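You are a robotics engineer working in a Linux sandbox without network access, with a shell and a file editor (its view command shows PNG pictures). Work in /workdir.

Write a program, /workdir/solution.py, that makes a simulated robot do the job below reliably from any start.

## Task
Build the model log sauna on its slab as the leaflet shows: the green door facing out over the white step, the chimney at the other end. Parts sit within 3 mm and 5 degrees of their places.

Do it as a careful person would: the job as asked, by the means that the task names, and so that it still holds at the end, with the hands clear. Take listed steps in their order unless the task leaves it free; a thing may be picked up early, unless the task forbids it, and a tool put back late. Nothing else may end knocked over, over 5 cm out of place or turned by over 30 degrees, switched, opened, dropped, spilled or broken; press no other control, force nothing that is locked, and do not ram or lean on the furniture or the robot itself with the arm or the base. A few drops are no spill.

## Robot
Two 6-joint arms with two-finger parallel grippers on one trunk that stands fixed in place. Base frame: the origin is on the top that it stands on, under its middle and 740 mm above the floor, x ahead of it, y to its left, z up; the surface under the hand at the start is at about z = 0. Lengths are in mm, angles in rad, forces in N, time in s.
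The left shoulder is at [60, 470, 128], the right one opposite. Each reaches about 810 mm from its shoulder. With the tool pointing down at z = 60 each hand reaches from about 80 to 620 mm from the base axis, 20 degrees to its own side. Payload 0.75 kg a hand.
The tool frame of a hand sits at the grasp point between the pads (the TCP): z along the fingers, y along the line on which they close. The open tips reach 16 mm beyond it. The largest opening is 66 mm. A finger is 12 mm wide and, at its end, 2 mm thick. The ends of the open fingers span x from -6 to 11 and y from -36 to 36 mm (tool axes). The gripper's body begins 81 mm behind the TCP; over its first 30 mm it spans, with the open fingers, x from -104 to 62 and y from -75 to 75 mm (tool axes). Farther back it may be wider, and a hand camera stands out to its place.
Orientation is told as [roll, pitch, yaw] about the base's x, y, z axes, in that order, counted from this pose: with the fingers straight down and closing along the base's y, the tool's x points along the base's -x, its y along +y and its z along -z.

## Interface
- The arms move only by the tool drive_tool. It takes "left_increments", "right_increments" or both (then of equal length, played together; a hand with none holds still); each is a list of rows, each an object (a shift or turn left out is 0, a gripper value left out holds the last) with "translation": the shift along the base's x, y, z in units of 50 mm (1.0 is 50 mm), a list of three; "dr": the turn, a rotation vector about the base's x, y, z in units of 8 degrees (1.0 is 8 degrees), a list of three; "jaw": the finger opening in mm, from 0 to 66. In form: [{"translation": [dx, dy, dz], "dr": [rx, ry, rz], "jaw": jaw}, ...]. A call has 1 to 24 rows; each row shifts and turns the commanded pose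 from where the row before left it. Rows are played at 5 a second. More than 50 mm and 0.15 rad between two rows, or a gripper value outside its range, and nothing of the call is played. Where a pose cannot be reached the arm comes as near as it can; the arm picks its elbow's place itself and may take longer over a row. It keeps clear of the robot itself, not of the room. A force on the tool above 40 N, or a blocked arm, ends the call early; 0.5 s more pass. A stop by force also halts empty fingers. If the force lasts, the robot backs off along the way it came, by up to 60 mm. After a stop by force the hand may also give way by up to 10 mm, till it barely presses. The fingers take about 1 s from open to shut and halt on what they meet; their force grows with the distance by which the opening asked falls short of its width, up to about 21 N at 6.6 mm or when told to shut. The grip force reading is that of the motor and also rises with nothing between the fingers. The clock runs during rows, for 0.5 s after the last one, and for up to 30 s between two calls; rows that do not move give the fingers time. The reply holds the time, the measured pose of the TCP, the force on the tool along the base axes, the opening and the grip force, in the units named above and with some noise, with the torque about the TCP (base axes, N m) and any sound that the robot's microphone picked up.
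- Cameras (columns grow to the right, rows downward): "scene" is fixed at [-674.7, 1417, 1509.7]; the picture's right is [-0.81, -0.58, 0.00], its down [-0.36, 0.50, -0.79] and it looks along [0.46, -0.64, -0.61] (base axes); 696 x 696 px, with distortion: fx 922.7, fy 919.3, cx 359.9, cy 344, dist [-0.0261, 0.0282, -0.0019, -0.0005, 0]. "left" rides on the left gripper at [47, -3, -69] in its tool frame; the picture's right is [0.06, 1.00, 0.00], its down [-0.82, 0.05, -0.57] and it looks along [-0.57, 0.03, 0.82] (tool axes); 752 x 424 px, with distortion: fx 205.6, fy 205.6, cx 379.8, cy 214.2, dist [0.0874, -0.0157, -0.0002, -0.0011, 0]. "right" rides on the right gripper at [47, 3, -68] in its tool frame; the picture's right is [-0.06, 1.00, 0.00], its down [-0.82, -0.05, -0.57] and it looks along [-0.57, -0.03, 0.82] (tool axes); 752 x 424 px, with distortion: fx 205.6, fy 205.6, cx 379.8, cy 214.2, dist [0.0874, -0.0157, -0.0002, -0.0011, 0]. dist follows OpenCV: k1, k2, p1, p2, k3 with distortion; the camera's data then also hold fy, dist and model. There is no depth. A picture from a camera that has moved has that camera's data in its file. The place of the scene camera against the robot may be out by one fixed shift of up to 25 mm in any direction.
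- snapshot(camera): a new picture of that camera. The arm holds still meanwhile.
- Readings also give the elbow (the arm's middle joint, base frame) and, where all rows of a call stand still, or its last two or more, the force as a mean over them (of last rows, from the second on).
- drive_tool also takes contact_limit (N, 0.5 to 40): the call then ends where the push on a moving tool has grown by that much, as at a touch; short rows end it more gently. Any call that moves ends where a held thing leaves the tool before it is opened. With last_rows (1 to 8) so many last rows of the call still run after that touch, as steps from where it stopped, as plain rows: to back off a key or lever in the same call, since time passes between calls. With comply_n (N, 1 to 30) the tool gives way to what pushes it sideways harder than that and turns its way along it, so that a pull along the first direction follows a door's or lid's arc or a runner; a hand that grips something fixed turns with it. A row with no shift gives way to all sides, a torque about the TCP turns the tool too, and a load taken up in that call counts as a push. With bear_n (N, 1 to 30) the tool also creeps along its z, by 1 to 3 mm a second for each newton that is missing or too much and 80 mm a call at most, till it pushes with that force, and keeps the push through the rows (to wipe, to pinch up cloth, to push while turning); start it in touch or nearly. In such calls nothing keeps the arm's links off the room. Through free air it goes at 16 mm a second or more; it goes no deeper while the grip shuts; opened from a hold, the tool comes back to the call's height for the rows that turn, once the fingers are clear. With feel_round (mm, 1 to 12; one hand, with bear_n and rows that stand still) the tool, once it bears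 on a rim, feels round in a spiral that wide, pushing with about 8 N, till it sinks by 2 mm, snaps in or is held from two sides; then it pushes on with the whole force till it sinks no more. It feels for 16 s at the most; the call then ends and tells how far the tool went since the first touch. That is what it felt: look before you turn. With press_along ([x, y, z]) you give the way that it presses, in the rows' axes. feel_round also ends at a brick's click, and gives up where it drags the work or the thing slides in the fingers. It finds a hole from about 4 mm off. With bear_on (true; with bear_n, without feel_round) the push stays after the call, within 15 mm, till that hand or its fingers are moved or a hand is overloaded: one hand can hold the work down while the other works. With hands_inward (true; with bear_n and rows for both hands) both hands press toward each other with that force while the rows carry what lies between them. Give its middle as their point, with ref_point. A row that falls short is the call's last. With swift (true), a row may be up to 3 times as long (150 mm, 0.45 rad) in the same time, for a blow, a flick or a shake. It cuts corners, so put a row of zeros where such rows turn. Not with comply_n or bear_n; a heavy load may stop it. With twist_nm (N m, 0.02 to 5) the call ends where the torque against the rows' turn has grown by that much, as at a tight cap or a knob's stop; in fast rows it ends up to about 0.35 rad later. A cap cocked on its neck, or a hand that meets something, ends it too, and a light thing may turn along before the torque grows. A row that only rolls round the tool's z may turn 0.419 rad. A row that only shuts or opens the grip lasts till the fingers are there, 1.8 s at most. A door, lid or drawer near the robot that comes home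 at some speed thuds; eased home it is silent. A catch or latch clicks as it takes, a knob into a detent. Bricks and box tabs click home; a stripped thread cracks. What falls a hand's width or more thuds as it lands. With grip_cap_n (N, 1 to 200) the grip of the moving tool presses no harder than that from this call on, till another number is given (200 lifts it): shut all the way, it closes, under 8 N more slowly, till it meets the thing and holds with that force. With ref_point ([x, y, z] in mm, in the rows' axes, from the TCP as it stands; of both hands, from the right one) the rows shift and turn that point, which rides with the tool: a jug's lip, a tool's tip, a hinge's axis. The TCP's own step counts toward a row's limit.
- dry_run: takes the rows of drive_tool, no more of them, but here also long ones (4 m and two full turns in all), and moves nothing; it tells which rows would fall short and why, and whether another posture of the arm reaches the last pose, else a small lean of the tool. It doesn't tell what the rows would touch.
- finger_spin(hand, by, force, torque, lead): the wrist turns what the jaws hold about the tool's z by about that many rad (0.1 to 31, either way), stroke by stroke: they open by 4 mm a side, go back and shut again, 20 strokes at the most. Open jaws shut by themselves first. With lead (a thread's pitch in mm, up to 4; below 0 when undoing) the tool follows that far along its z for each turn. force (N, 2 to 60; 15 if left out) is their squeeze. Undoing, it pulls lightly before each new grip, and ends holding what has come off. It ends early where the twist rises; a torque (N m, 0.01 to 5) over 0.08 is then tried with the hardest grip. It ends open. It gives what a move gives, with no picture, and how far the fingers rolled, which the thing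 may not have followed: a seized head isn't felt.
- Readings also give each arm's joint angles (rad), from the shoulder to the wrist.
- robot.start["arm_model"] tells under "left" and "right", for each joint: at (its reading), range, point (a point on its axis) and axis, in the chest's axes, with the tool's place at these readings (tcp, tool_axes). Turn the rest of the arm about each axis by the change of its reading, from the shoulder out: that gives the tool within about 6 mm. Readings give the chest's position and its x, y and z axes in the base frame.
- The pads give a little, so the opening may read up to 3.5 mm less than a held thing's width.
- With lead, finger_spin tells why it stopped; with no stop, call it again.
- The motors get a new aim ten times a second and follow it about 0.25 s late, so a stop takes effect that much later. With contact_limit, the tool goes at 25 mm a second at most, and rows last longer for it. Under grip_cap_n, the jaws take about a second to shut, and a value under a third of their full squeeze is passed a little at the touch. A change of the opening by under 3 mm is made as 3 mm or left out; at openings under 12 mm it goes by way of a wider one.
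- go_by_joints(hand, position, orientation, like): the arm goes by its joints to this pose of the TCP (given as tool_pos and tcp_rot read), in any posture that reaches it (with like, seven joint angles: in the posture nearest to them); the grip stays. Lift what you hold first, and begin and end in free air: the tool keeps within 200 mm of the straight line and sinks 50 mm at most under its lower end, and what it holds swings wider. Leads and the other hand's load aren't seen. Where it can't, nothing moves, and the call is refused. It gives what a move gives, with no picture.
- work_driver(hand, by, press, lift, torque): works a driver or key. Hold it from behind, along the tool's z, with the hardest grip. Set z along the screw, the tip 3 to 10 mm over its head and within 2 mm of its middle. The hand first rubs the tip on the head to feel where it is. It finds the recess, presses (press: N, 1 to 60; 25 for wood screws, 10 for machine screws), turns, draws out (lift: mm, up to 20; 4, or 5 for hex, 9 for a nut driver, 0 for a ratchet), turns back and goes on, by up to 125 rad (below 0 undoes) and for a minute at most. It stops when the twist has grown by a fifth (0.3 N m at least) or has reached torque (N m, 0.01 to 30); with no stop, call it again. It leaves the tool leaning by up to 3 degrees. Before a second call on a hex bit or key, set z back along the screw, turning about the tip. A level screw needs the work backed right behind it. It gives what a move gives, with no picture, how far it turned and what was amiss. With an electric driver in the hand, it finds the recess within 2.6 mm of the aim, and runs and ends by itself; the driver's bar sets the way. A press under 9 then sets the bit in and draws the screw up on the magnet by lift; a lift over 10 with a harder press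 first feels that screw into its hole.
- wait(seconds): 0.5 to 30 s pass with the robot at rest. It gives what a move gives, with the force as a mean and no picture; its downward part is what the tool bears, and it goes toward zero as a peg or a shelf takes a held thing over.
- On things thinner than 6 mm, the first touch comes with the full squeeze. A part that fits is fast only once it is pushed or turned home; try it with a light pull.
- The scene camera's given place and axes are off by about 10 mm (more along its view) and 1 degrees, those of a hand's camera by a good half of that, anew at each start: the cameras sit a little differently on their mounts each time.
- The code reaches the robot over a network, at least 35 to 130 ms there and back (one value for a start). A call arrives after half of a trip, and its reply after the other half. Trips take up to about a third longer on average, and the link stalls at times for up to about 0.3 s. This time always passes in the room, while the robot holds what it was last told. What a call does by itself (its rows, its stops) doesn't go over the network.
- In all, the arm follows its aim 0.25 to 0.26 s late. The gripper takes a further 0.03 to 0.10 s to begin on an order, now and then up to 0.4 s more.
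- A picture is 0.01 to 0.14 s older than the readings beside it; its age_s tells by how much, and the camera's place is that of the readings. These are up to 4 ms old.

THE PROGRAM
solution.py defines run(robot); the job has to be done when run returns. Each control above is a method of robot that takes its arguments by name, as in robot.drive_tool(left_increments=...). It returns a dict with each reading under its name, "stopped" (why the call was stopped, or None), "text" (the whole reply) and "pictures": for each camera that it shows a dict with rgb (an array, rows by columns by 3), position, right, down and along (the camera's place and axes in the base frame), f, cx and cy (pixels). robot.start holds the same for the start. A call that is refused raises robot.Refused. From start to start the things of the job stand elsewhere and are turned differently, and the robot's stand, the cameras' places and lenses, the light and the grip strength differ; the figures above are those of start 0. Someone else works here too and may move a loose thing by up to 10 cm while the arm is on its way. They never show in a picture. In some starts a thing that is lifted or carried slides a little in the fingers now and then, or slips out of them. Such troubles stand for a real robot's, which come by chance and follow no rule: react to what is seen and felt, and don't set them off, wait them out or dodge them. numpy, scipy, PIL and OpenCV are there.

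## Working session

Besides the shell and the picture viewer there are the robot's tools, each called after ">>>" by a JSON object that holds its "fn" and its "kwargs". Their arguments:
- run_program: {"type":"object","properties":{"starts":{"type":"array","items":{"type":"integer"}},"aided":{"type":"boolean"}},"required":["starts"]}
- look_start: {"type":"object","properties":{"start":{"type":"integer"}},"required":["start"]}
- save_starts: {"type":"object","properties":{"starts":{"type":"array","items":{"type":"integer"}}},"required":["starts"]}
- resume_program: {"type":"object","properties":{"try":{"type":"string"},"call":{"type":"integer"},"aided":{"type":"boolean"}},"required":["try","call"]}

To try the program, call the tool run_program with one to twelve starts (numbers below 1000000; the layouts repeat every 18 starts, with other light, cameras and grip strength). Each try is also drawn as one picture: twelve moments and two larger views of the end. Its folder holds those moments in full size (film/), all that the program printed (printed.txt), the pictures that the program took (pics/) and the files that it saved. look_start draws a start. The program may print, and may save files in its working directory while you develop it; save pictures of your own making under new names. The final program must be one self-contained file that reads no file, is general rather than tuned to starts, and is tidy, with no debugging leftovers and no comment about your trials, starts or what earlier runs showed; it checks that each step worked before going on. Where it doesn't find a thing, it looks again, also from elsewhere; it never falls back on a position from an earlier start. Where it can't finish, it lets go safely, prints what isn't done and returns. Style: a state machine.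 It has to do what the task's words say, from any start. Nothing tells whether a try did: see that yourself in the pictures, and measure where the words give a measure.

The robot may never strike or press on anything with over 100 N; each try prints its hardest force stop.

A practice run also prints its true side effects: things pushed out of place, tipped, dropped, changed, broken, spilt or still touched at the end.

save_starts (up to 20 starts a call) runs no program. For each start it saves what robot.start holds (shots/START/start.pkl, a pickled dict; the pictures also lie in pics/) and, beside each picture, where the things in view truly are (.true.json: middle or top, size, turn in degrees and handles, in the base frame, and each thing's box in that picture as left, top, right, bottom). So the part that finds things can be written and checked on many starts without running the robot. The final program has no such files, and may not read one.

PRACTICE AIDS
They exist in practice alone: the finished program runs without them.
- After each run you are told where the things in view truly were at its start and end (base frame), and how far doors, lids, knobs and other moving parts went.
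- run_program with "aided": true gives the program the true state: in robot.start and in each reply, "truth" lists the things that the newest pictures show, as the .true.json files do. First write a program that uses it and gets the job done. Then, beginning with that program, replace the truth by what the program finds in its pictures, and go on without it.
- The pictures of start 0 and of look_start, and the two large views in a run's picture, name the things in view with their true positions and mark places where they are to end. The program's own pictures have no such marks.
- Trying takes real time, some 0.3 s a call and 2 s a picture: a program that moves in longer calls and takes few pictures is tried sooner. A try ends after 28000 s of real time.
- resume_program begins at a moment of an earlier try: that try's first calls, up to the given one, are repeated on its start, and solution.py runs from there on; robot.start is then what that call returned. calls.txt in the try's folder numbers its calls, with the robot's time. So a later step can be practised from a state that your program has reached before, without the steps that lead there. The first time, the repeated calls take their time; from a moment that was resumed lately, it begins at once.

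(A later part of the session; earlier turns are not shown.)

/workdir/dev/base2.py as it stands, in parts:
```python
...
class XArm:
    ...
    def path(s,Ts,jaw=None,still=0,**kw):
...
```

>>> {"fn": "run_program", "kwargs": {"starts": [254,255,256,257,258,259,265,267,270,271], "aided": false}}

```text
start 254: the program ran to its end; ended at 1202 s after 623 calls; force stops 0; side effects: none; picture: runs/026_start254/film.png
truly, at the start (base frame, mm): slate slab middle [315.0, -8.0, 15.0], turned -81.0 degrees; long log middle [298.0, 158.0, 12.0], turned 1.0 degrees; long log middle [261.0, -154.0, 12.0], turned -5.0 degrees; door log middle [220.0, 402.0, 12.0], turned 62.0 degrees; short log middle [221.0, -421.0, 12.0], turned 99.0 degrees; long log middle [335.0, 202.0, 12.0], turned 0.0 degrees; long log middle [322.0, -211.0, 12.0], turned 4.0 degrees; door log middle [321.0, 362.0, 12.0], turned -99.0 degrees; short log middle [367.0, -447.0, 12.0], turned -91.0 degrees; long log middle [317.0, 251.0, 12.0], turned -3.0 degrees; long log middle [319.0, -276.0, 12.0], turned -4.0 degrees; gable middle [410.0, 375.0, 28.0], turned -85.0 degrees; gable middle [415.0, -402.0, 28.0], turned -84.0 degrees; ridge beam middle [621.0, 318.0, 9.0], turned 150.0 degrees; model roof middle [593.0, -360.0, 34.0], turned 35.0 degrees; model chimney middle [495.0, 62.0, 23.0], turned -178.0 degrees
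truly, at the end (base frame, mm): slate slab middle [315.0, -8.0, 15.0], turned -81.0 degrees; long log middle [315.0, 47.0, 30.0], turned 9.0 degrees; long log middle [332.0, -61.0, 30.0], turned 9.0 degrees; door log middle [254.0, -18.0, 66.0], turned -81.0 degrees; short log middle [394.0, 4.0, 66.0], turned -81.0 degrees; long log middle [315.0, 47.0, 54.0], turned 9.0 degrees; long log middle [333.0, -61.0, 54.0], turned 9.0 degrees; door log middle [253.0, -18.0, 42.0], turned -81.0 degrees; short log middle [393.0, 4.0, 42.0], turned -81.0 degrees; long log middle [316.0, 47.0, 78.0], turned 9.0 degrees; long log middle [333.0, -61.0, 78.0], turned 9.0 degrees; gable middle [255.0, -19.0, 106.0], turned -81.0 degrees; ridge beam middle [324.0, -8.0, 126.0], turned -171.0 degrees; model roof middle [324.0, -7.0, 124.0], turned -81.0 degrees; model chimney middle [373.0, 1.0, 167.0], turned -171.0 degrees
The sauna is built.

start 255: the program ran to its end; ended at 1152 s after 626 calls; force stops 0; side effects: none; picture: runs/026_start255/film.png
truly, at the start (base frame, mm): slate slab middle [308.0, -30.0, 15.0], turned -88.0 degrees; long log middle [256.0, 130.0, 12.0], turned -12.0 degrees; long log middle [263.0, -154.0, 12.0], turned 2.0 degrees; door log middle [159.0, 342.0, 12.0], turned -3.0 degrees; short log middle [248.0, -380.0, 12.0], turned 113.0 degrees; long log middle [373.0, 206.0, 12.0], turned 7.0 degrees; long log middle [322.0, -206.0, 12.0], turned -4.0 degrees; door log middle [299.0, 388.0, 12.0], turned -95.0 degrees; short log middle [359.0, -460.0, 12.0], turned 90.0 degrees; long log middle [360.0, 263.0, 12.0], turned 1.0 degrees; long log middle [347.0, -253.0, 12.0], turned -3.0 degrees; gable middle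 [418.0, 380.0, 28.0], turned -85.0 degrees; gable middle [420.0, -370.0, 28.0], turned -88.0 degrees; ridge beam middle [511.0, 241.0, 9.0], turned 102.0 degrees; model roof middle [590.0, -302.0, 34.0], turned -71.0 degrees; model chimney middle [504.0, 82.0, 23.0], turned -152.0 degrees
truly, at the end (base frame, mm): slate slab middle [308.0, -30.0, 15.0], turned -88.0 degrees; long log middle [313.0, 25.0, 30.0], turned 2.0 degrees; long log middle [318.0, -85.0, 30.0], turned 2.0 degrees; door log middle [245.0, -32.0, 42.0], turned -88.0 degrees; short log middle [386.0, -26.0, 66.0], turned 92.0 degrees; long log middle [314.0, 26.0, 54.0], turned 3.0 degrees; long log middle [318.0, -84.0, 54.0], turned 3.0 degrees; door log middle [245.0, -33.0, 66.0], turned -87.0 degrees; short log middle [386.0, -26.0, 42.0], turned 92.0 degrees; long log middle [314.0, 25.0, 78.0], turned 2.0 degrees; long log middle [318.0, -85.0, 78.0], turned 2.0 degrees; gable middle [246.0, -33.0, 106.0], turned -88.0 degrees; ridge beam middle [316.0, -30.0, 126.0], turned -178.0 degrees; model roof middle [315.0, -30.0, 124.0], turned -88.0 degrees; model chimney middle [365.0, -28.0, 167.0], turned -177.0 degrees
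The sauna is built.

start 256: the program ran to its end; ended at 1153 s after 651 calls; force stops 0; side effects: none; picture: runs/026_start256/film.png
truly, at the start (base frame, mm): slate slab middle [346.0, -15.0, 15.0], turned -89.0 degrees; long log middle [356.0, 128.0, 12.0], turned -164.0 degrees; long log middle [330.0, -146.0, 12.0], turned 2.0 degrees; door log middle [237.0, 399.0, 12.0], turned -25.0 degrees; short log middle [174.0, -333.0, 12.0], turned -51.0 degrees; long log middle [375.0, 213.0, 12.0], turned -1.0 degrees; long log middle [214.0, -199.0, 12.0], turned 0.0 degrees; door log middle [376.0, 376.0, 12.0], turned -84.0 degrees; short log middle [319.0, -416.0, 12.0], turned 61.0 degrees; long log middle [286.0, 257.0, 12.0], turned 0.0 degrees; long log middle [348.0, -254.0, 12.0], turned -2.0 degrees; gable middle [447.0, 386.0, 28.0], turned -106.0 degrees; gable middle [406.0, -396.0, 28.0], turned 94.0 degrees; ridge beam middle [605.0, 352.0, 9.0], turned 69.0 degrees; model roof middle [581.0, -388.0, 34.0], turned 175.0 degrees; model chimney middle [493.0, 135.0, 23.0], turned 114.0 degrees
truly, at the end (base frame, mm): slate slab middle [346.0, -15.0, 15.0], turned -89.0 degrees; long log middle [354.0, 40.0, 30.0], turned -179.0 degrees; long log middle [355.0, -70.0, 30.0], turned 1.0 degrees; door log middle [284.0, -15.0, 66.0], turned -90.0 degrees; short log middle [425.0, -14.0, 66.0], turned 90.0 degrees; long log middle [355.0, 40.0, 54.0], turned 0.0 degrees; long log middle [356.0, -70.0, 78.0], turned 1.0 degrees; door log middle [284.0, -16.0, 42.0], turned -89.0 degrees; short log middle [425.0, -15.0, 42.0], turned 91.0 degrees; long log middle [354.0, 40.0, 78.0], turned 1.0 degrees; long log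 middle [355.0, -70.0, 54.0], turned 0.0 degrees; gable middle [285.0, -16.0, 106.0], turned 91.0 degrees; ridge beam middle [355.0, -15.0, 126.0], turned 1.0 degrees; model roof middle [355.0, -15.0, 124.0], turned -89.0 degrees; model chimney middle [405.0, -14.0, 167.0], turned 91.0 degrees
The sauna is built.

start 257: the program ran to its end; ended at 1226 s after 628 calls; force stops 0; side effects: none; picture: runs/026_start257/film.png
truly, at the start (base frame, mm): slate slab middle [340.0, -22.0, 15.0], turned -94.0 degrees; long log middle [308.0, 117.0, 12.0], turned -8.0 degrees; long log middle [305.0, -163.0, 12.0], turned -3.0 degrees; door log middle [286.0, 400.0, 12.0], turned 91.0 degrees; short log middle [196.0, -291.0, 12.0], turned -178.0 degrees; long log middle [268.0, 192.0, 12.0], turned 171.0 degrees; long log middle [171.0, -208.0, 12.0], turned -180.0 degrees; door log middle [336.0, 420.0, 12.0], turned -83.0 degrees; short log middle [321.0, -360.0, 12.0], turned -87.0 degrees; long log middle [338.0, 250.0, 12.0], turned 1.0 degrees; long log middle [316.0, -249.0, 12.0], turned 1.0 degrees; gable middle [437.0, 451.0, 28.0], turned -102.0 degrees; gable middle [414.0, -379.0, 28.0], turned -81.0 degrees; ridge beam middle [501.0, 393.0, 9.0], turned -97.0 degrees; model roof middle [593.0, -351.0, 34.0], turned -117.0 degrees; model chimney middle [479.0, 107.0, 23.0], turned 107.0 degrees
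truly, at the end (base frame, mm): slate slab middle [340.0, -22.0, 15.0], turned -94.0 degrees; long log middle [352.0, 33.0, 30.0], turned -3.0 degrees; long log middle [345.0, -77.0, 30.0], turned -3.0 degrees; door log middle [277.0, -18.0, 66.0], turned -93.0 degrees; short log middle [418.0, -26.0, 66.0], turned 86.0 degrees; long log middle [352.0, 33.0, 54.0], turned 177.0 degrees; long log middle [345.0, -77.0, 78.0], turned 177.0 degrees; door log middle [277.0, -18.0, 42.0], turned -93.0 degrees; short log middle [418.0, -26.0, 42.0], turned -93.0 degrees; long log middle [352.0, 33.0, 78.0], turned -3.0 degrees; long log middle [345.0, -77.0, 54.0], turned -3.0 degrees; gable middle [278.0, -18.0, 106.0], turned -94.0 degrees; ridge beam middle [348.0, -22.0, 126.0], turned 177.0 degrees; model roof middle [349.0, -22.0, 124.0], turned -93.0 degrees; model chimney middle [399.0, -25.0, 167.0], turned 87.0 degrees; pail stave middle [335.0, 861.0, 66.0], turned -90.0 degrees
The sauna is built.

start 258: the program ran to its end; ended at 1026 s after 559 calls; force stops 0; side effects: none; picture: runs/026_start258/film.png
truly, at the start (base frame, mm): slate slab middle [267.0, -1.0, 15.0], turned -1.0 degrees; long log middle [233.0, 155.0, 12.0], turned -5.0 degrees; long log middle [335.0, -150.0, 12.0], turned 0.0 degrees; door log middle [260.0, 415.0, 12.0], turned -100.0 degrees; short log middle [237.0, -437.0, 12.0], turned 69.0 degrees; long log middle [357.0, 218.0, 12.0], turned 178.0 degrees; long log middle [341.0, -215.0, 12.0], turned 2.0 degrees; door log middle [332.0, 400.0, 12.0], turned -80.0 degrees; short log middle [348.0, -432.0, 12.0], turned 78.0 degrees; long log middle [315.0, 262.0, 12.0], turned -5.0 degrees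; long log middle [258.0, -285.0, 12.0], turned 10.0 degrees; gable middle [98.0, 291.0, 28.0], turned 47.0 degrees; gable middle [479.0, -443.0, 28.0], turned 180.0 degrees; ridge beam middle [466.0, 397.0, 9.0], turned -62.0 degrees; model roof middle [577.0, -286.0, 34.0], turned -90.0 degrees; model chimney middle [405.0, 110.0, 23.0], turned 174.0 degrees
truly, at the end (base frame, mm): slate slab middle [267.0, -1.0, 15.0], turned -1.0 degrees; long log middle [323.0, 6.0, 30.0], turned 89.0 degrees; long log middle [213.0, 8.0, 30.0], turned 89.0 degrees; door log middle [267.0, -64.0, 66.0], turned -1.0 degrees; short log middle [268.0, 77.0, 66.0], turned 179.0 degrees; long log middle [213.0, 8.0, 54.0], turned 89.0 degrees; long log middle [213.0, 8.0, 78.0], turned 89.0 degrees; door log middle [267.0, -64.0, 42.0], turned -1.0 degrees; short log middle [269.0, 77.0, 42.0], turned 179.0 degrees; long log middle [323.0, 7.0, 54.0], turned 89.0 degrees; long log middle [323.0, 7.0, 78.0], turned -91.0 degrees; gable middle [269.0, 78.0, 106.0], turned -1.0 degrees; gable middle [267.0, -63.0, 106.0], turned 179.0 degrees; model roof middle [268.0, 8.0, 124.0], turned -1.0 degrees; model chimney middle [269.0, 58.0, 167.0], turned 179.0 degrees
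The sauna is built.

start 259: the program ran to its end; ended at 1069 s after 556 calls; force stops 0; side effects: none; picture: runs/026_start259/film.png
truly, at the start (base frame, mm): slate slab middle [345.0, -4.0, 15.0], turned -85.0 degrees; long log middle [304.0, 135.0, 12.0], turned -8.0 degrees; long log middle [313.0, -139.0, 12.0], turned 7.0 degrees; door log middle [230.0, 348.0, 12.0], turned 133.0 degrees; short log middle [247.0, -340.0, 12.0], turned 0.0 degrees; long log middle [284.0, 208.0, 12.0], turned 2.0 degrees; long log middle [304.0, -213.0, 12.0], turned 1.0 degrees; door log middle [360.0, 470.0, 12.0], turned -98.0 degrees; short log middle [359.0, -375.0, 12.0], turned -93.0 degrees; long log middle [335.0, 254.0, 12.0], turned 0.0 degrees; long log middle [287.0, -260.0, 12.0], turned -5.0 degrees; gable middle [439.0, 388.0, 28.0], turned -95.0 degrees; gable middle [452.0, -395.0, 28.0], turned -82.0 degrees; ridge beam middle [497.0, 270.0, 9.0], turned 81.0 degrees; model roof middle [616.0, -355.0, 34.0], turned -15.0 degrees; model chimney middle [471.0, 139.0, 23.0], turned -119.0 degrees
truly, at the end (base frame, mm): slate slab middle [345.0, -4.0, 15.0], turned -85.0 degrees; long log middle [349.0, 51.0, 30.0], turned 5.0 degrees; long log middle [358.0, -58.0, 30.0], turned 5.0 degrees; door log middle [283.0, -10.0, 66.0], turned -85.0 degrees; short log middle [423.0, 1.0, 66.0], turned -85.0 degrees; long log middle [350.0, 51.0, 54.0], turned 5.0 degrees; long log middle [358.0, -59.0, 54.0], turned 5.0 degrees; door log middle [283.0, -10.0, 42.0], turned -85.0 degrees; short log middle [424.0, 2.0, 42.0], turned -85.0 degrees; long log middle [349.0, 50.0, 78.0], turned 5.0 degrees; long log middle [358.0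, -59.0, 78.0], turned 5.0 degrees; gable middle [284.0, -11.0, 106.0], turned -85.0 degrees; ridge beam middle [353.0, -5.0, 126.0], turned 5.0 degrees; model roof middle [353.0, -4.0, 124.0], turned -85.0 degrees; model chimney middle [403.0, 0.0, 167.0], turned -85.0 degrees; pail stave middle [335.0, 861.0, 66.0], turned -90.0 degrees
The sauna is built.

start 265: the program ran to its end; ended at 1121 s after 616 calls; force stops 0; side effects: none; picture: runs/026_start265/film.png
truly, at the start (base frame, mm): slate slab middle [344.0, -80.0, 15.0], turned -88.0 degrees; long log middle [236.0, 69.0, 12.0], turned 169.0 degrees; long log middle [396.0, -213.0, 12.0], turned 1.0 degrees; door log middle [184.0, 311.0, 12.0], turned -78.0 degrees; short log middle [237.0, -430.0, 12.0], turned -17.0 degrees; long log middle [240.0, 140.0, 12.0], turned -2.0 degrees; long log middle [366.0, -260.0, 12.0], turned -1.0 degrees; door log middle [292.0, 335.0, 12.0], turned -104.0 degrees; short log middle [394.0, -429.0, 12.0], turned -89.0 degrees; long log middle [329.0, 217.0, 12.0], turned 2.0 degrees; long log middle [314.0, -308.0, 12.0], turned 0.0 degrees; gable middle [465.0, 388.0, 28.0], turned -91.0 degrees; gable middle [439.0, -437.0, 28.0], turned -87.0 degrees; ridge beam middle [556.0, 262.0, 9.0], turned 8.0 degrees; model roof middle [614.0, -444.0, 34.0], turned -126.0 degrees; model chimney middle [393.0, 52.0, 23.0], turned 103.0 degrees
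truly, at the end (base frame, mm): slate slab middle [344.0, -80.0, 15.0], turned -88.0 degrees; long log middle [351.0, -25.0, 54.0], turned -178.0 degrees; long log middle [354.0, -135.0, 30.0], turned 2.0 degrees; door log middle [282.0, -82.0, 66.0], turned -88.0 degrees; short log middle [422.0, -77.0, 42.0], turned -88.0 degrees; long log middle [350.0, -24.0, 78.0], turned 2.0 degrees; long log middle [350.0, -25.0, 30.0], turned 2.0 degrees; door log middle [281.0, -83.0, 42.0], turned -88.0 degrees; long log middle [355.0, -134.0, 78.0], turned 2.0 degrees; long log middle [354.0, -135.0, 54.0], turned 2.0 degrees; gable middle [282.0, -82.0, 106.0], turned -87.0 degrees; model roof middle [352.0, -79.0, 124.0], turned -87.0 degrees; model chimney middle [402.0, -77.0, 167.0], turned 93.0 degrees
The sauna is built.

start 267: the program ran to its end; ended at 1218 s after 549 calls; force stops 1, the hardest at 40 N; side effects: none; picture: runs/026_start267/film.png
truly, at the start (base frame, mm): slate slab middle [302.0, -2.0, 15.0], turned 2.0 degrees; long log middle [353.0, 151.0, 12.0], turned -6.0 degrees; long log middle [279.0, -166.0, 12.0], turned 4.0 degrees; door log middle [303.0, 399.0, 12.0], turned -93.0 degrees; short log middle [173.0, -329.0, 12.0], turned -175.0 degrees; long log middle [272.0, 203.0, 12.0], turned -2.0 degrees; long log middle [377.0, -210.0, 12.0], turned -1.0 degrees; door log middle [363.0, 421.0, 12.0], turned -78.0 degrees; short log middle [329.0, -373.0, 12.0], turned -110.0 degrees; long log middle [348.0, 253.0, 12.0], turned 0.0 degrees; long log middle [319.0, -257.0, 12.0], turned -2.0 degrees; gable middle [240.0, 398.0, 28.0], turned 101.0 degrees; gable middle [404.0, -370.0, 28.0], turned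 -83.0 degrees; ridge beam middle [487.0, 258.0, 9.0], turned -88.0 degrees; model roof middle [588.0, -355.0, 34.0], turned 104.0 degrees; model chimney middle [408.0, 201.0, 23.0], turned 172.0 degrees
truly, at the end (base frame, mm): slate slab middle [302.0, -2.0, 15.0], turned 2.0 degrees; long log middle [247.0, 4.0, 30.0], turned -88.0 degrees; long log middle [357.0, 7.0, 54.0], turned -88.0 degrees; door log middle [305.0, -66.0, 66.0], turned 2.0 degrees; short log middle [301.0, 75.0, 66.0], turned 2.0 degrees; long log middle [357.0, 8.0, 30.0], turned 92.0 degrees; long log middle [247.0, 4.0, 54.0], turned 92.0 degrees; door log middle [304.0, -65.0, 42.0], turned 2.0 degrees; short log middle [300.0, 76.0, 42.0], turned 2.0 degrees; long log middle [248.0, 4.0, 78.0], turned -89.0 degrees; long log middle [358.0, 7.0, 78.0], turned -89.0 degrees; gable middle [329.0, 50.0, 99.0], turned 2.0 degrees; gable middle [305.0, -65.0, 106.0], turned 1.0 degrees; ridge beam middle [487.0, 258.0, 9.0], turned -88.0 degrees; model roof middle [588.0, -355.0, 34.0], turned 104.0 degrees; model chimney middle [408.0, 201.0, 23.0], turned 172.0 degrees
Not placed: gable, beam, roof, chimney

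start 270: the program ran to its end; ended at 1039 s after 541 calls; force stops 0; side effects: none; picture: runs/026_start270/film.png
truly, at the start (base frame, mm): slate slab middle [308.0, 8.0, 15.0], turned -90.0 degrees; long log middle [339.0, 133.0, 12.0], turned 1.0 degrees; long log middle [375.0, -120.0, 12.0], turned 6.0 degrees; door log middle [249.0, 363.0, 12.0], turned 6.0 degrees; short log middle [235.0, -362.0, 12.0], turned 37.0 degrees; long log middle [249.0, 196.0, 12.0], turned 12.0 degrees; long log middle [300.0, -189.0, 12.0], turned -8.0 degrees; door log middle [359.0, 375.0, 12.0], turned -90.0 degrees; short log middle [364.0, -402.0, 12.0], turned -81.0 degrees; long log middle [310.0, 261.0, 12.0], turned 0.0 degrees; long log middle [275.0, -250.0, 12.0], turned 5.0 degrees; gable middle [417.0, 371.0, 28.0], turned -103.0 degrees; gable middle [539.0, -430.0, 28.0], turned 158.0 degrees; ridge beam middle [470.0, 241.0, 9.0], turned -92.0 degrees; model roof middle [592.0, -254.0, 34.0], turned -93.0 degrees; model chimney middle [479.0, 63.0, 23.0], turned 79.0 degrees
truly, at the end (base frame, mm): slate slab middle [308.0, 8.0, 15.0], turned -90.0 degrees; long log middle [316.0, 63.0, 30.0], turned 0.0 degrees; long log middle [317.0, -47.0, 30.0], turned 0.0 degrees; door log middle [246.0, 8.0, 66.0], turned -90.0 degrees; long log middle [317.0, 64.0, 54.0], turned 0.0 degrees; long log middle [317.0, -46.0, 54.0], turned 0.0 degrees; door log middle [245.0, 8.0, 42.0], turned -90.0 degrees; short log middle [387.0, 9.0, 42.0], turned -90.0 degrees; long log middle [317.0, 63.0, 78.0], turned 0.0 degrees; long log middle [318.0, -47.0, 78.0], turned 0.0 degrees; gable middle [247.0, 8.0, 106.0], turned -90.0 degrees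; ridge beam middle [317.0, 8.0, 126.0], turned -180.0 degrees; model roof middle [317.0, 8.0, 124.0], turned -90.0 degrees; model chimney middle [366.0, 8.0, 167.0], turned 91.0 degrees
The sauna is built.

start 271: the program ran to its end; ended at 1080 s after 578 calls; force stops 0; side effects: none; picture: runs/026_start271/film.png
truly, at the start (base frame, mm): slate slab middle [266.0, -2.0, 15.0], turned -109.0 degrees; long log middle [325.0, 162.0, 12.0], turned 3.0 degrees; long log middle [307.0, -160.0, 12.0], turned 1.0 degrees; door log middle [219.0, 357.0, 12.0], turned -9.0 degrees; short log middle [149.0, -279.0, 12.0], turned -105.0 degrees; long log middle [326.0, 211.0, 12.0], turned -5.0 degrees; long log middle [369.0, -206.0, 12.0], turned 5.0 degrees; door log middle [386.0, 404.0, 12.0], turned -105.0 degrees; short log middle [329.0, -440.0, 12.0], turned 88.0 degrees; long log middle [311.0, 263.0, 12.0], turned 4.0 degrees; long log middle [302.0, -276.0, 12.0], turned 6.0 degrees; gable middle [555.0, 439.0, 28.0], turned 62.0 degrees; gable middle [478.0, -473.0, 28.0], turned -10.0 degrees; ridge beam middle [526.0, 168.0, 9.0], turned 87.0 degrees; model roof middle [619.0, -279.0, 34.0], turned -9.0 degrees; model chimney middle [465.0, 154.0, 23.0], turned -31.0 degrees
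truly, at the end (base frame, mm): slate slab middle [266.0, -2.0, 15.0], turned -109.0 degrees; long log middle [292.0, 47.0, 30.0], turned -19.0 degrees; long log middle [256.0, -57.0, 30.0], turned -19.0 degrees; door log middle [206.0, 19.0, 66.0], turned -109.0 degrees; short log middle [340.0, -27.0, 42.0], turned -109.0 degrees; long log middle [292.0, 48.0, 54.0], turned -19.0 degrees; long log middle [256.0, -57.0, 54.0], turned -19.0 degrees; door log middle [206.0, 18.0, 42.0], turned -109.0 degrees; short log middle [340.0, -27.0, 66.0], turned 71.0 degrees; long log middle [292.0, 47.0, 78.0], turned -19.0 degrees; long log middle [256.0, -57.0, 78.0], turned -19.0 degrees; gable middle [207.0, 18.0, 106.0], turned 71.0 degrees; gable middle [340.0, -28.0, 106.0], turned 71.0 degrees; ridge beam middle [274.0, -6.0, 126.0], turned 161.0 degrees; model roof middle [275.0, -6.0, 124.0], turned -109.0 degrees; model chimney middle [322.0, -22.0, 167.0], turned -19.0 degrees
The sauna is built.
```

```bash
cd /workdir; cat > dev/chk.py <<'E'
import sys,numpy as np
N={'L':[(s*55,8,z) for s in(-1,1) for z in(30,54,78)],'D':[(0,-62,42),(0,-62,66)],'S':[(0,78,42),(0,78,66)],'G':[(0,-62,106),(0,78,106)],'B':[(0,8,126)],'R':[(0,8,124)],'C':[(0,58,167)]}
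for l in open(sys.argv[1]):
    t=l.split(); s,x,y,a=t[0],*map(float,t[1:4]); a=np.radians(a); R=np.array([[np.cos(a),np.sin(a)],[-np.sin(a),np.cos(a)]]); out=[]
    for i in range(4,len(t),4):
        p=np.array(t[i+1:i+4],float); q=np.r_[R@(p[:2]-(x,y)),p[2]]; out.append((min(np.linalg.norm(q-n) for n in N[t[i]]),t[i]))
    print(s,'worst %.1f %s'%max(out),' '.join(f'{k}{d:.1f}' for d,k in out))
E
cat > dev/t026.txt <<'E'
254 315 -8 -81 L 315 47 30 L 332 -61 30 D 254 -18 66 S 394 4 66 L 315 47 54 L 333 -61 54 D 253 -18 42 S 393 4 42 L 316 47 78 L 333 -61 78 G 255 -19 106 B 324 -8 126 R 324 -7 124 C 373 1 167
255 308 -30 -88 L 313 25 30 L 318 -85 30 D 245 -32 42 S 386 -26 66 L 314 26 54 L 318 -84 54 D 245 -33 66 S 386 -26 42 L 314 25 78 L 318 -85 78 G 246 -33 106 B 316 -30 126 R 315 -30 124 C 365 -28 167
256 346 -15 -89 L 354 40 30 L 355 -70 30 D 284 -15 66 S 425 -14 66 L 355 40 54 L 356 -70 78 D 284 -16 42 S 425 -15 42 L 354 40 78 L 355 -70 54 G 285 -16 106 B 355 -15 126 R 355 -15 124 C 405 -14 167
257 340 -22 -94 L 352 33 30 L 345 -77 30 D 277 -18 66 S 418 -26 66 L 352 33 54 L 345 -77 78 D 277 -18 42 S 418 -26 42 L 352 33 78 L 345 -77 54 G 278 -18 106 B 348 -22 126 R 349 -22 124 C 399 -25 167
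258 267 -1 -1 L 323 6 30 L 213 8 30 D 267 -64 66 S 268 77 66 L 213 8 54 L 213 8 78 D 267 -64 42 S 269 77 42 L 323 7 54 L 323 7 78 G 269 78 106 G 267 -63 106 R 268 8 124 C 269 58 167
259 345 -4 -85 L 349 51 30 L 358 -58 30 D 283 -10 66 S 423 1 66 L 350 51 54 L 358 -59 54 D 283 -10 42 S 424 2 42 L 349 50 78 L 358 -59 78 G 284 -11 106 B 353 -5 126 R 353 -4 124 C 403 0 167
265 344 -80 -88 L 351 -25 54 L 354 -135 30 D 282 -82 66 S 422 -77 42 L 350 -24 78 L 350 -25 30 D 281 -83 42 L 355 -134 78 L 354 -135 54 G 282 -82 106 R 352 -79 124 C 402 -77 167
270 308 8 -90 L 316 63 30 L 317 -47 30 D 246 8 66 L 317 64 54 L 317 -46 54 D 245 8 42 S 387 9 42 L 317 63 78 L 318 -47 78 G 247 8 106 B 317 8 126 R 317 8 124 C 366 8 167
271 266 -2 -109 L 292 47 30 L 256 -57 30 D 206 19 66 S 340 -27 42 L 292 48 54 L 256 -57 54 D 206 18 42 S 340 -27 66 L 292 47 78 L 256 -57 78 G 207 18 106 G 340 -28 106 B 274 -6 126 R 275 -6 124 C 322 -22 167
E
python dev/chk.py dev/t026.txt; ls runs/026_start267 runs/026_start267/pics | head -30; wc -l runs/026_start267/calls.txt; grep -n -i "stop" runs/026_start267/calls.txt | cut -c1-400; head -5 runs/026_start267/calls.txt | cut -c1-300
```

```text
254 worst 2.0 S L0.9 L0.5 D0.4 S2.0 L0.9 L1.5 D0.8 S1.0 L1.8 L1.5 G1.8 B1.7 R1.1 C0.7
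255 worst 1.3 D L1.1 L0.3 D1.1 S1.3 L0.8 L0.7 D1.3 S1.3 L0.3 L0.3 G0.8 B0.3 R1.0 C1.0
256 worst 2.0 L L1.0 L0.2 D1.1 S1.1 L2.0 L1.1 D0.1 S1.7 L1.0 L0.2 G1.0 B1.0 R1.0 C1.0
257 worst 1.5 C L0.7 L1.0 D1.2 S1.5 L0.7 L1.0 D1.2 S1.5 L0.7 L1.0 G0.4 B0.6 R1.2 C1.5
258 worst 1.5 D L0.9 L0.9 D1.5 S0.4 L0.9 L0.9 D1.5 S0.6 L1.3 L1.3 G1.2 G1.1 R1.3 C1.4
259 worst 1.9 L L1.0 L0.3 D0.6 S1.8 L1.9 L0.9 D0.6 S1.5 L1.7 L0.9 G1.8 B1.7 R0.7 C1.1
265 worst 1.3 D L1.0 L0.3 D0.2 S0.3 L0.8 L0.3 D1.3 L1.3 L0.3 G0.2 R0.7 C1.0
270 worst 2.0 L L0.0 L1.0 D0.0 L1.4 L1.4 D1.0 S1.4 L1.0 L2.0 G1.0 B1.0 R1.0 C0.0
271 worst 2.0 R L0.7 L0.5 D1.6 S0.5 L0.8 L0.5 D1.4 S0.5 L0.7 L0.5 G0.4 G0.7 B1.5 R2.0 C1.6
runs/026_start267:
calls.txt
film
film.png
pics
printed.txt
solution.py

runs/026_start267/pics:
000_left.json
000_left.png
000_right.json
000_right.png
000_scene.json
000_scene.png
008_left.json
008_left.png
012_left.json
012_left.png
017_left.json
017_left.png
021_left.json
021_left.png
025_left.json
025_left.png
028_left.json
028_left.png
032_left.json
032_left.png
036_left.json
549 runs/026_start267/calls.txt
1 3.6 s drive_tool
2 7.6 s drive_tool
3 9.1 s drive_tool
4 13.9 s drive_tool
5 15.0 s wait
```

View /workdir/runs/026_start267/film.png

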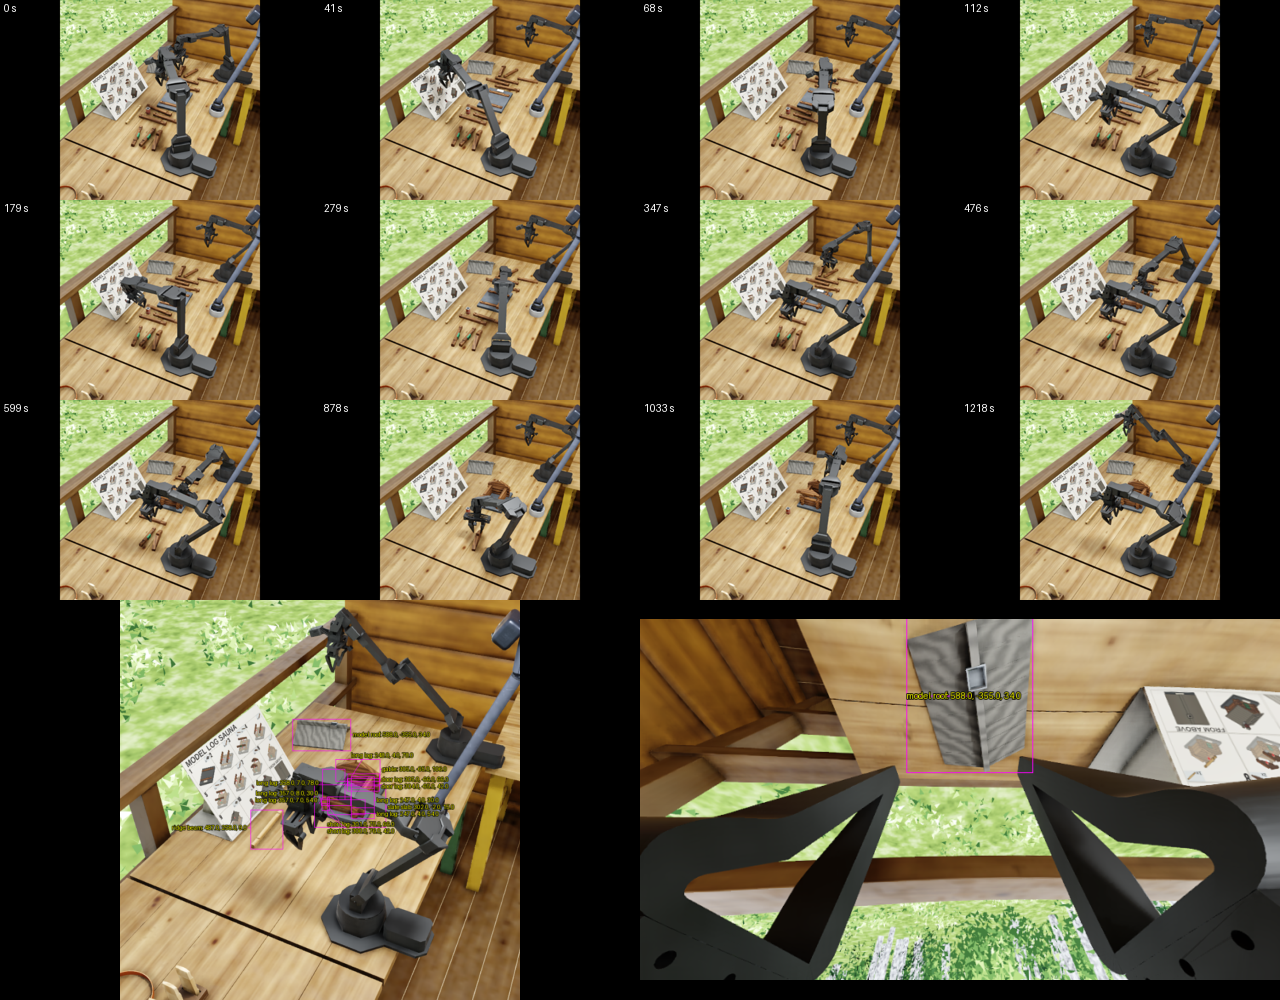

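```bash
cd /workdir; sed -n '440,549p' runs/026_start267/calls.txt | awk '{printf "%s:%s:%s ", $1,$2,substr($4,1,4)} END{print ""}'; cat runs/026_start267/printed.txt; python - <<'E'
import glob,cv2,numpy as np,os
fs=sorted(f for f in glob.glob('/workdir/runs/026_start267/pics/*.png') if int(os.path.basename(f)[:3])>=455)
print([os.path.basename(f) for f in fs])
ims=[]
for f in fs[:30]:
    im=cv2.resize(cv2.imread(f)[:, 90:660],None,fx=.6,fy=.6,interpolation=cv2.INTER_AREA); cv2.putText(im,os.path.basename(f)[:-4],(3,14),0,.5,(0,255,255),1); ims.append(im)
while len(ims)%5: ims.append(0*ims[0])
cv2.imwrite('/workdir/v/a.png',np.vstack([np.hstack(ims[i:i+5]) for i in range(0,len(ims),5)]))
E
for s in 254 255 256 257 258 259 265 267 270 271; do echo $s $(grep -c snapshot runs/026_start$s/calls.txt) pics; awk '$4=="wait"{if(p=="wait")print "  double wait",$0; w=$0} {if(p=="wait" && $4=="drive_tool") print "  recover at",$1,$2; p=$4}' runs/026_start$s/calls.txt; done
```

```text
440:878.3:driv 441:879.4:wait 442:879.6:snap 443:880.9:driv 444:882.1:driv 445:883.6:driv 446:885.0:driv 447:886.1:wait 448:886.2:snap 449:888.6:wait 450:889.9:driv 451:895.8:driv 452:897.0:driv 453:898.1:wait 454:898.2:snap 455:906.0:wait 456:907.2:driv 457:909.2:driv 458:910.4:wait 459:910.5:snap 460:917.5:driv 461:918.4:driv 462:919.2:driv 463:920.4:driv 464:922.0:wait 465:923.2:driv 466:925.2:driv 467:926.3:wait 468:926.5:snap 469:932.9:wait 470:934.1:driv 471:936.3:driv 472:937.4:wait 473:937.5:snap 474:943.8:wait 475:945.0:driv 476:949.0:driv 477:950.7:wait 478:951.9:driv 479:958.0:driv 480:959.1:wait 481:959.2:snap 482:964.8:driv 483:965.9:wait 484:966.0:snap 485:971.2:driv 486:972.4:wait 487:972.5:snap 488:977.0:driv 489:978.2:wait 490:978.3:snap 491:1009.1:driv 492:1010.7:wait 493:1012.4:driv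 494:1019.8:driv 495:1020.9:wait 496:1021.0:snap 497:1026.3:driv 498:1027.4:wait 499:1027.5:snap 500:1032.8:driv 501:1033.9:wait 502:1034.0:snap 503:1038.2:driv 504:1039.3:wait 505:1039.5:snap 506:1073.7:driv 507:1080.3:driv 508:1081.5:wait 509:1081.6:snap 510:1085.9:driv 511:1087.0:wait 512:1087.1:snap 513:1091.0:driv 514:1092.1:wait 515:1092.2:snap 516:1097.4:driv 517:1098.5:wait 518:1098.7:snap 519:1119.7:driv 520:1122.6:driv 521:1123.7:wait 522:1123.8:snap 523:1131.2:driv 524:1132.0:driv 525:1133.2:wait 526:1133.3:snap 527:1139.7:driv 528:1140.8:wait 529:1141.0:snap 530:1146.9:driv 531:1148.0:wait 532:1148.2:snap 533:1183.5:driv 534:1185.1:wait 535:1186.0:driv 536:1190.3:driv 537:1191.9:wait 538:1192.7:driv 539:1198.4:driv 540:1200.0:wait 541:1200.8:driv 542:1205.2:driv 543:1206.8:wait 544:1207.6:driv 545:1212.2:driv 546:1213.8:wait 547:1214.6:driv 548:1216.3:driv 549:1217.6:driv 
Not placed: gable, beam, roof, chimney
['458_right.png', '463_right.png', '469_right.png', '472_right.png', '476_right.png', '482_right.png', '488_left.png', '494_left.png', '500_left.png', '505_left.png', '515_left.png', '520_left.png', '528_left.png', '531_left.png', '534_left.png', '538_left.png', '544_left.png', '547_left.png', '551_left.png', '554_left.png', '558_right.png', '561_right.png', '565_right.png', '568_right.png', '572_right.png', '576_right.png', '579_right.png', '582_right.png']
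254 130 pics
255 131 pics
256 134 pics
257 132 pics
258 119 pics
259 117 pics
265 124 pics
267 117 pics
  recover at 450 889.9
  recover at 456 907.2
  recover at 465 923.2
  recover at 470 934.1
  recover at 475 945.0
  recover at 478 951.9
  recover at 493 1012.4
  recover at 535 1186.0
  recover at 538 1192.7
  recover at 541 1200.8
  recover at 544 1207.6
  recover at 547 1214.6
270 113 pics
271 117 pics
```

View /workdir/v/a.png

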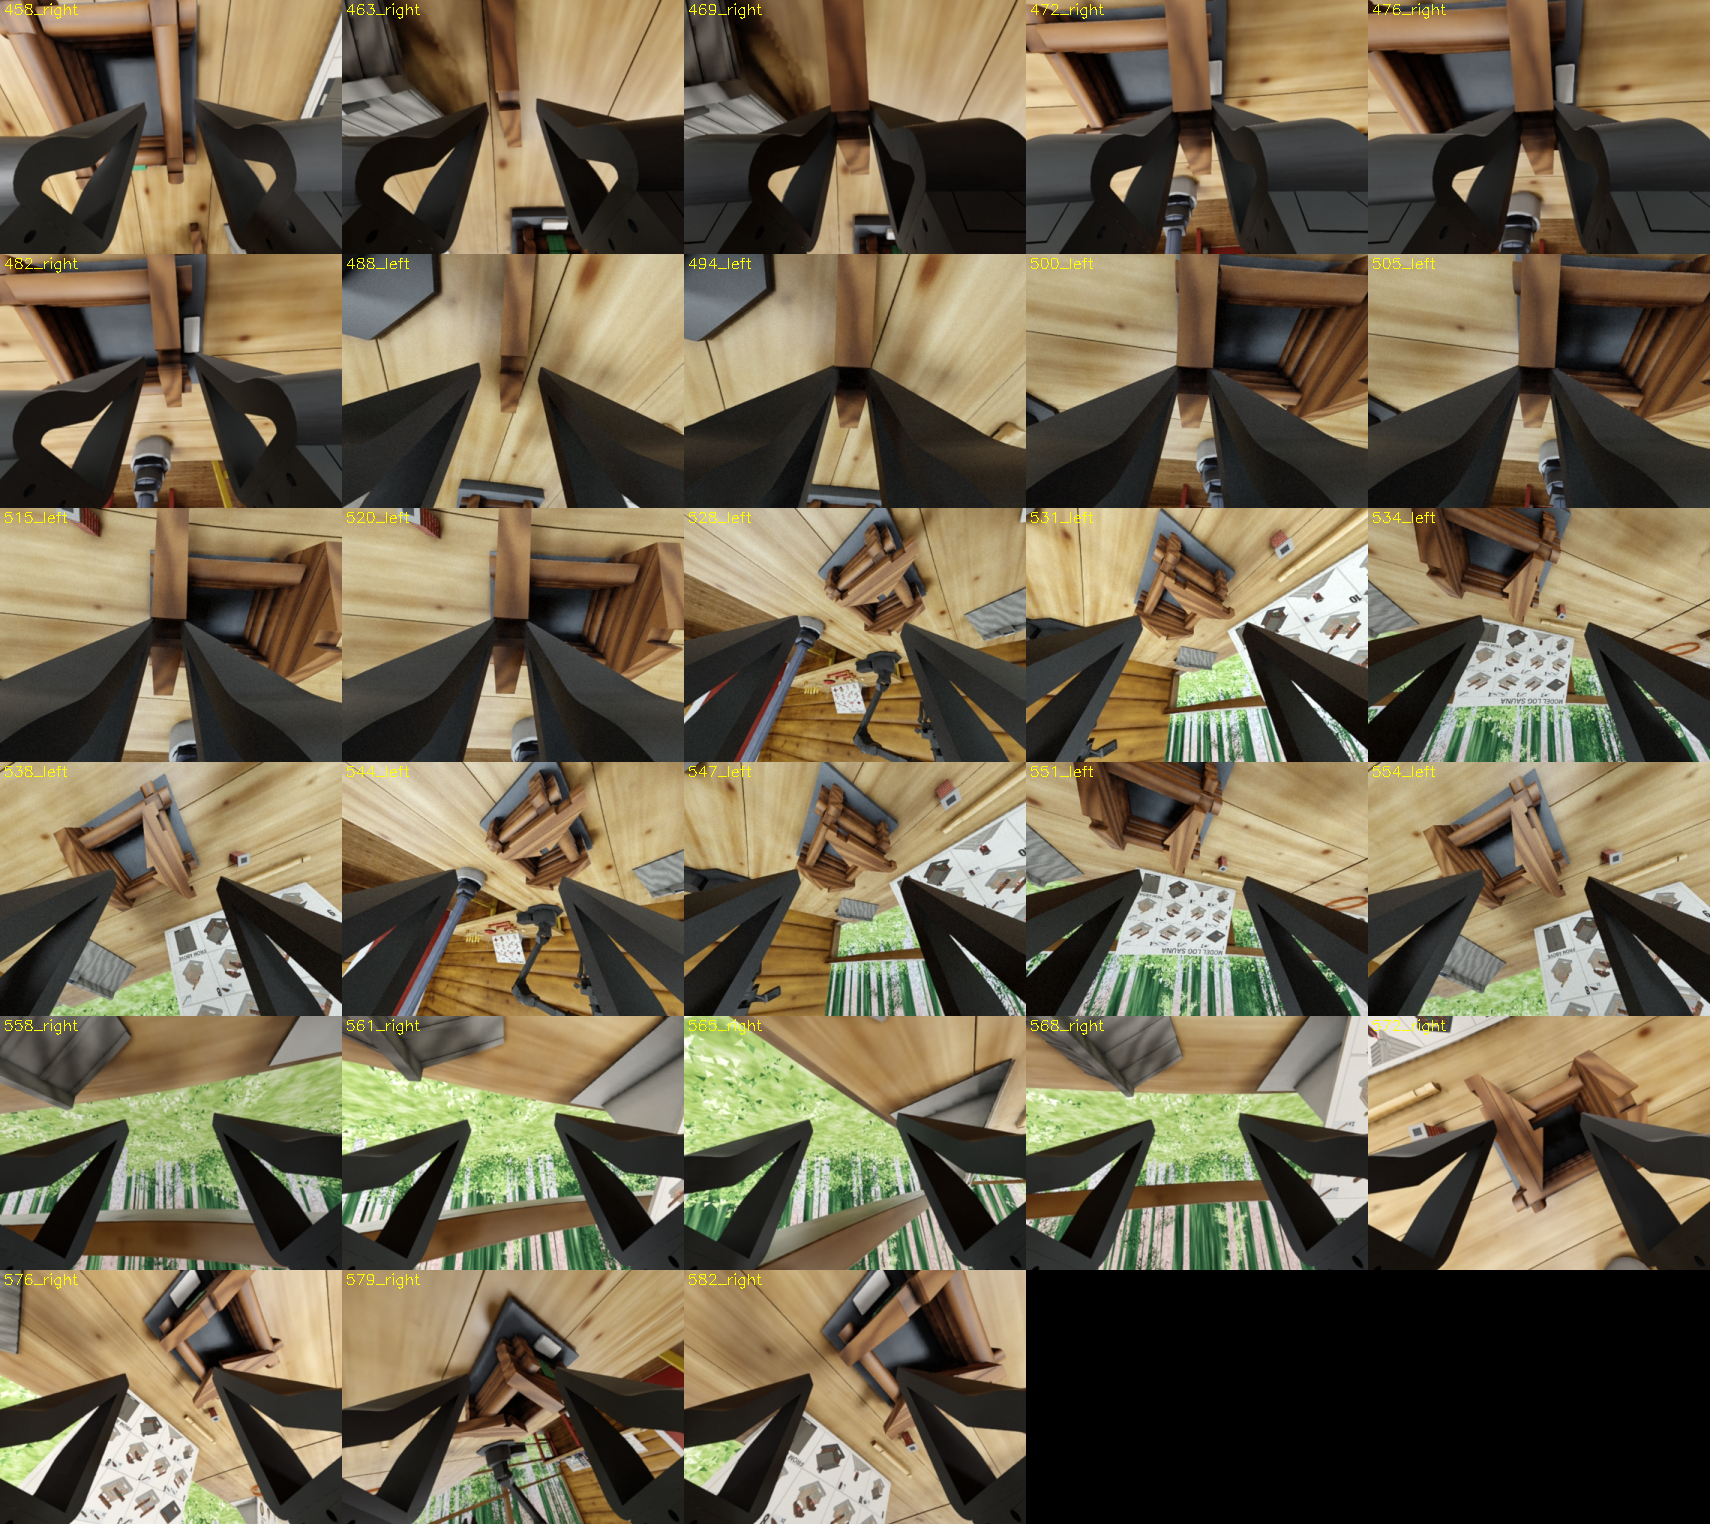

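```bash
cd /workdir; python - <<'E'
import cv2,numpy as np
ims=[]
for s in (254,255,256,257,258,259,265,270,271):
    im=cv2.imread(f'runs/026_start{s}/film.png')[600:1000,120:520]; im=cv2.resize(im,None,fx=1.3,fy=1.3,interpolation=cv2.INTER_CUBIC); cv2.putText(im,str(s),(5,22),0,.8,(0,0,255),2); ims.append(im)
cv2.imwrite('v/a.png',np.vstack([np.hstack(ims[i:i+3]) for i in (0,3,6)]))
E
cmp solution.py runs/026_start254/solution.py && cmp solution.py /tmp/final_026.py && echo "delivered file is the tested one"; grep -n -i "trial\b\|start [0-9]\|debug\|todo\|open(\|pickle\|truth" solution.py; wc -l solution.py
```

```text
delivered file is the tested one
2041 solution.py
```

View /workdir/v/a.png

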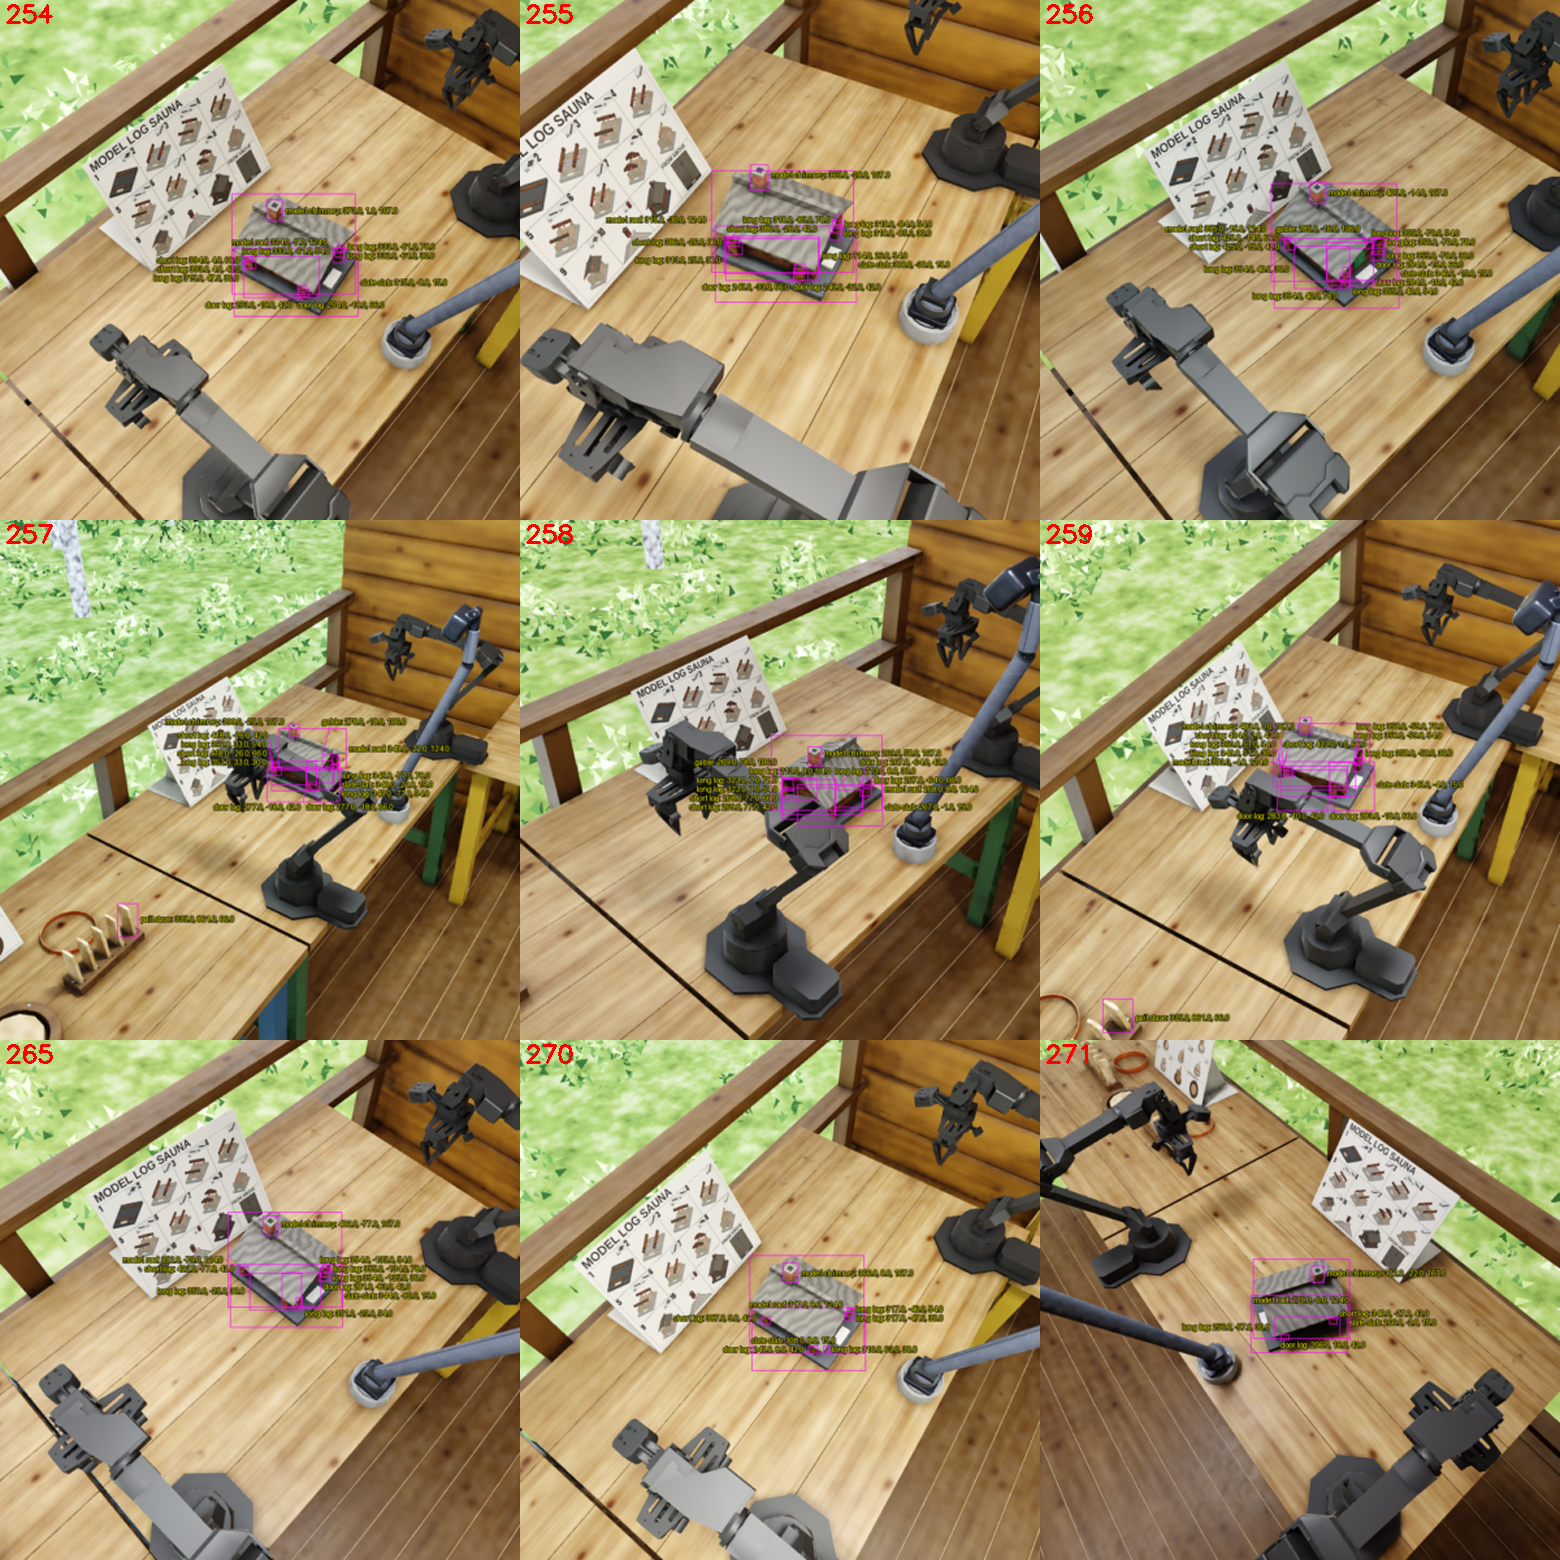

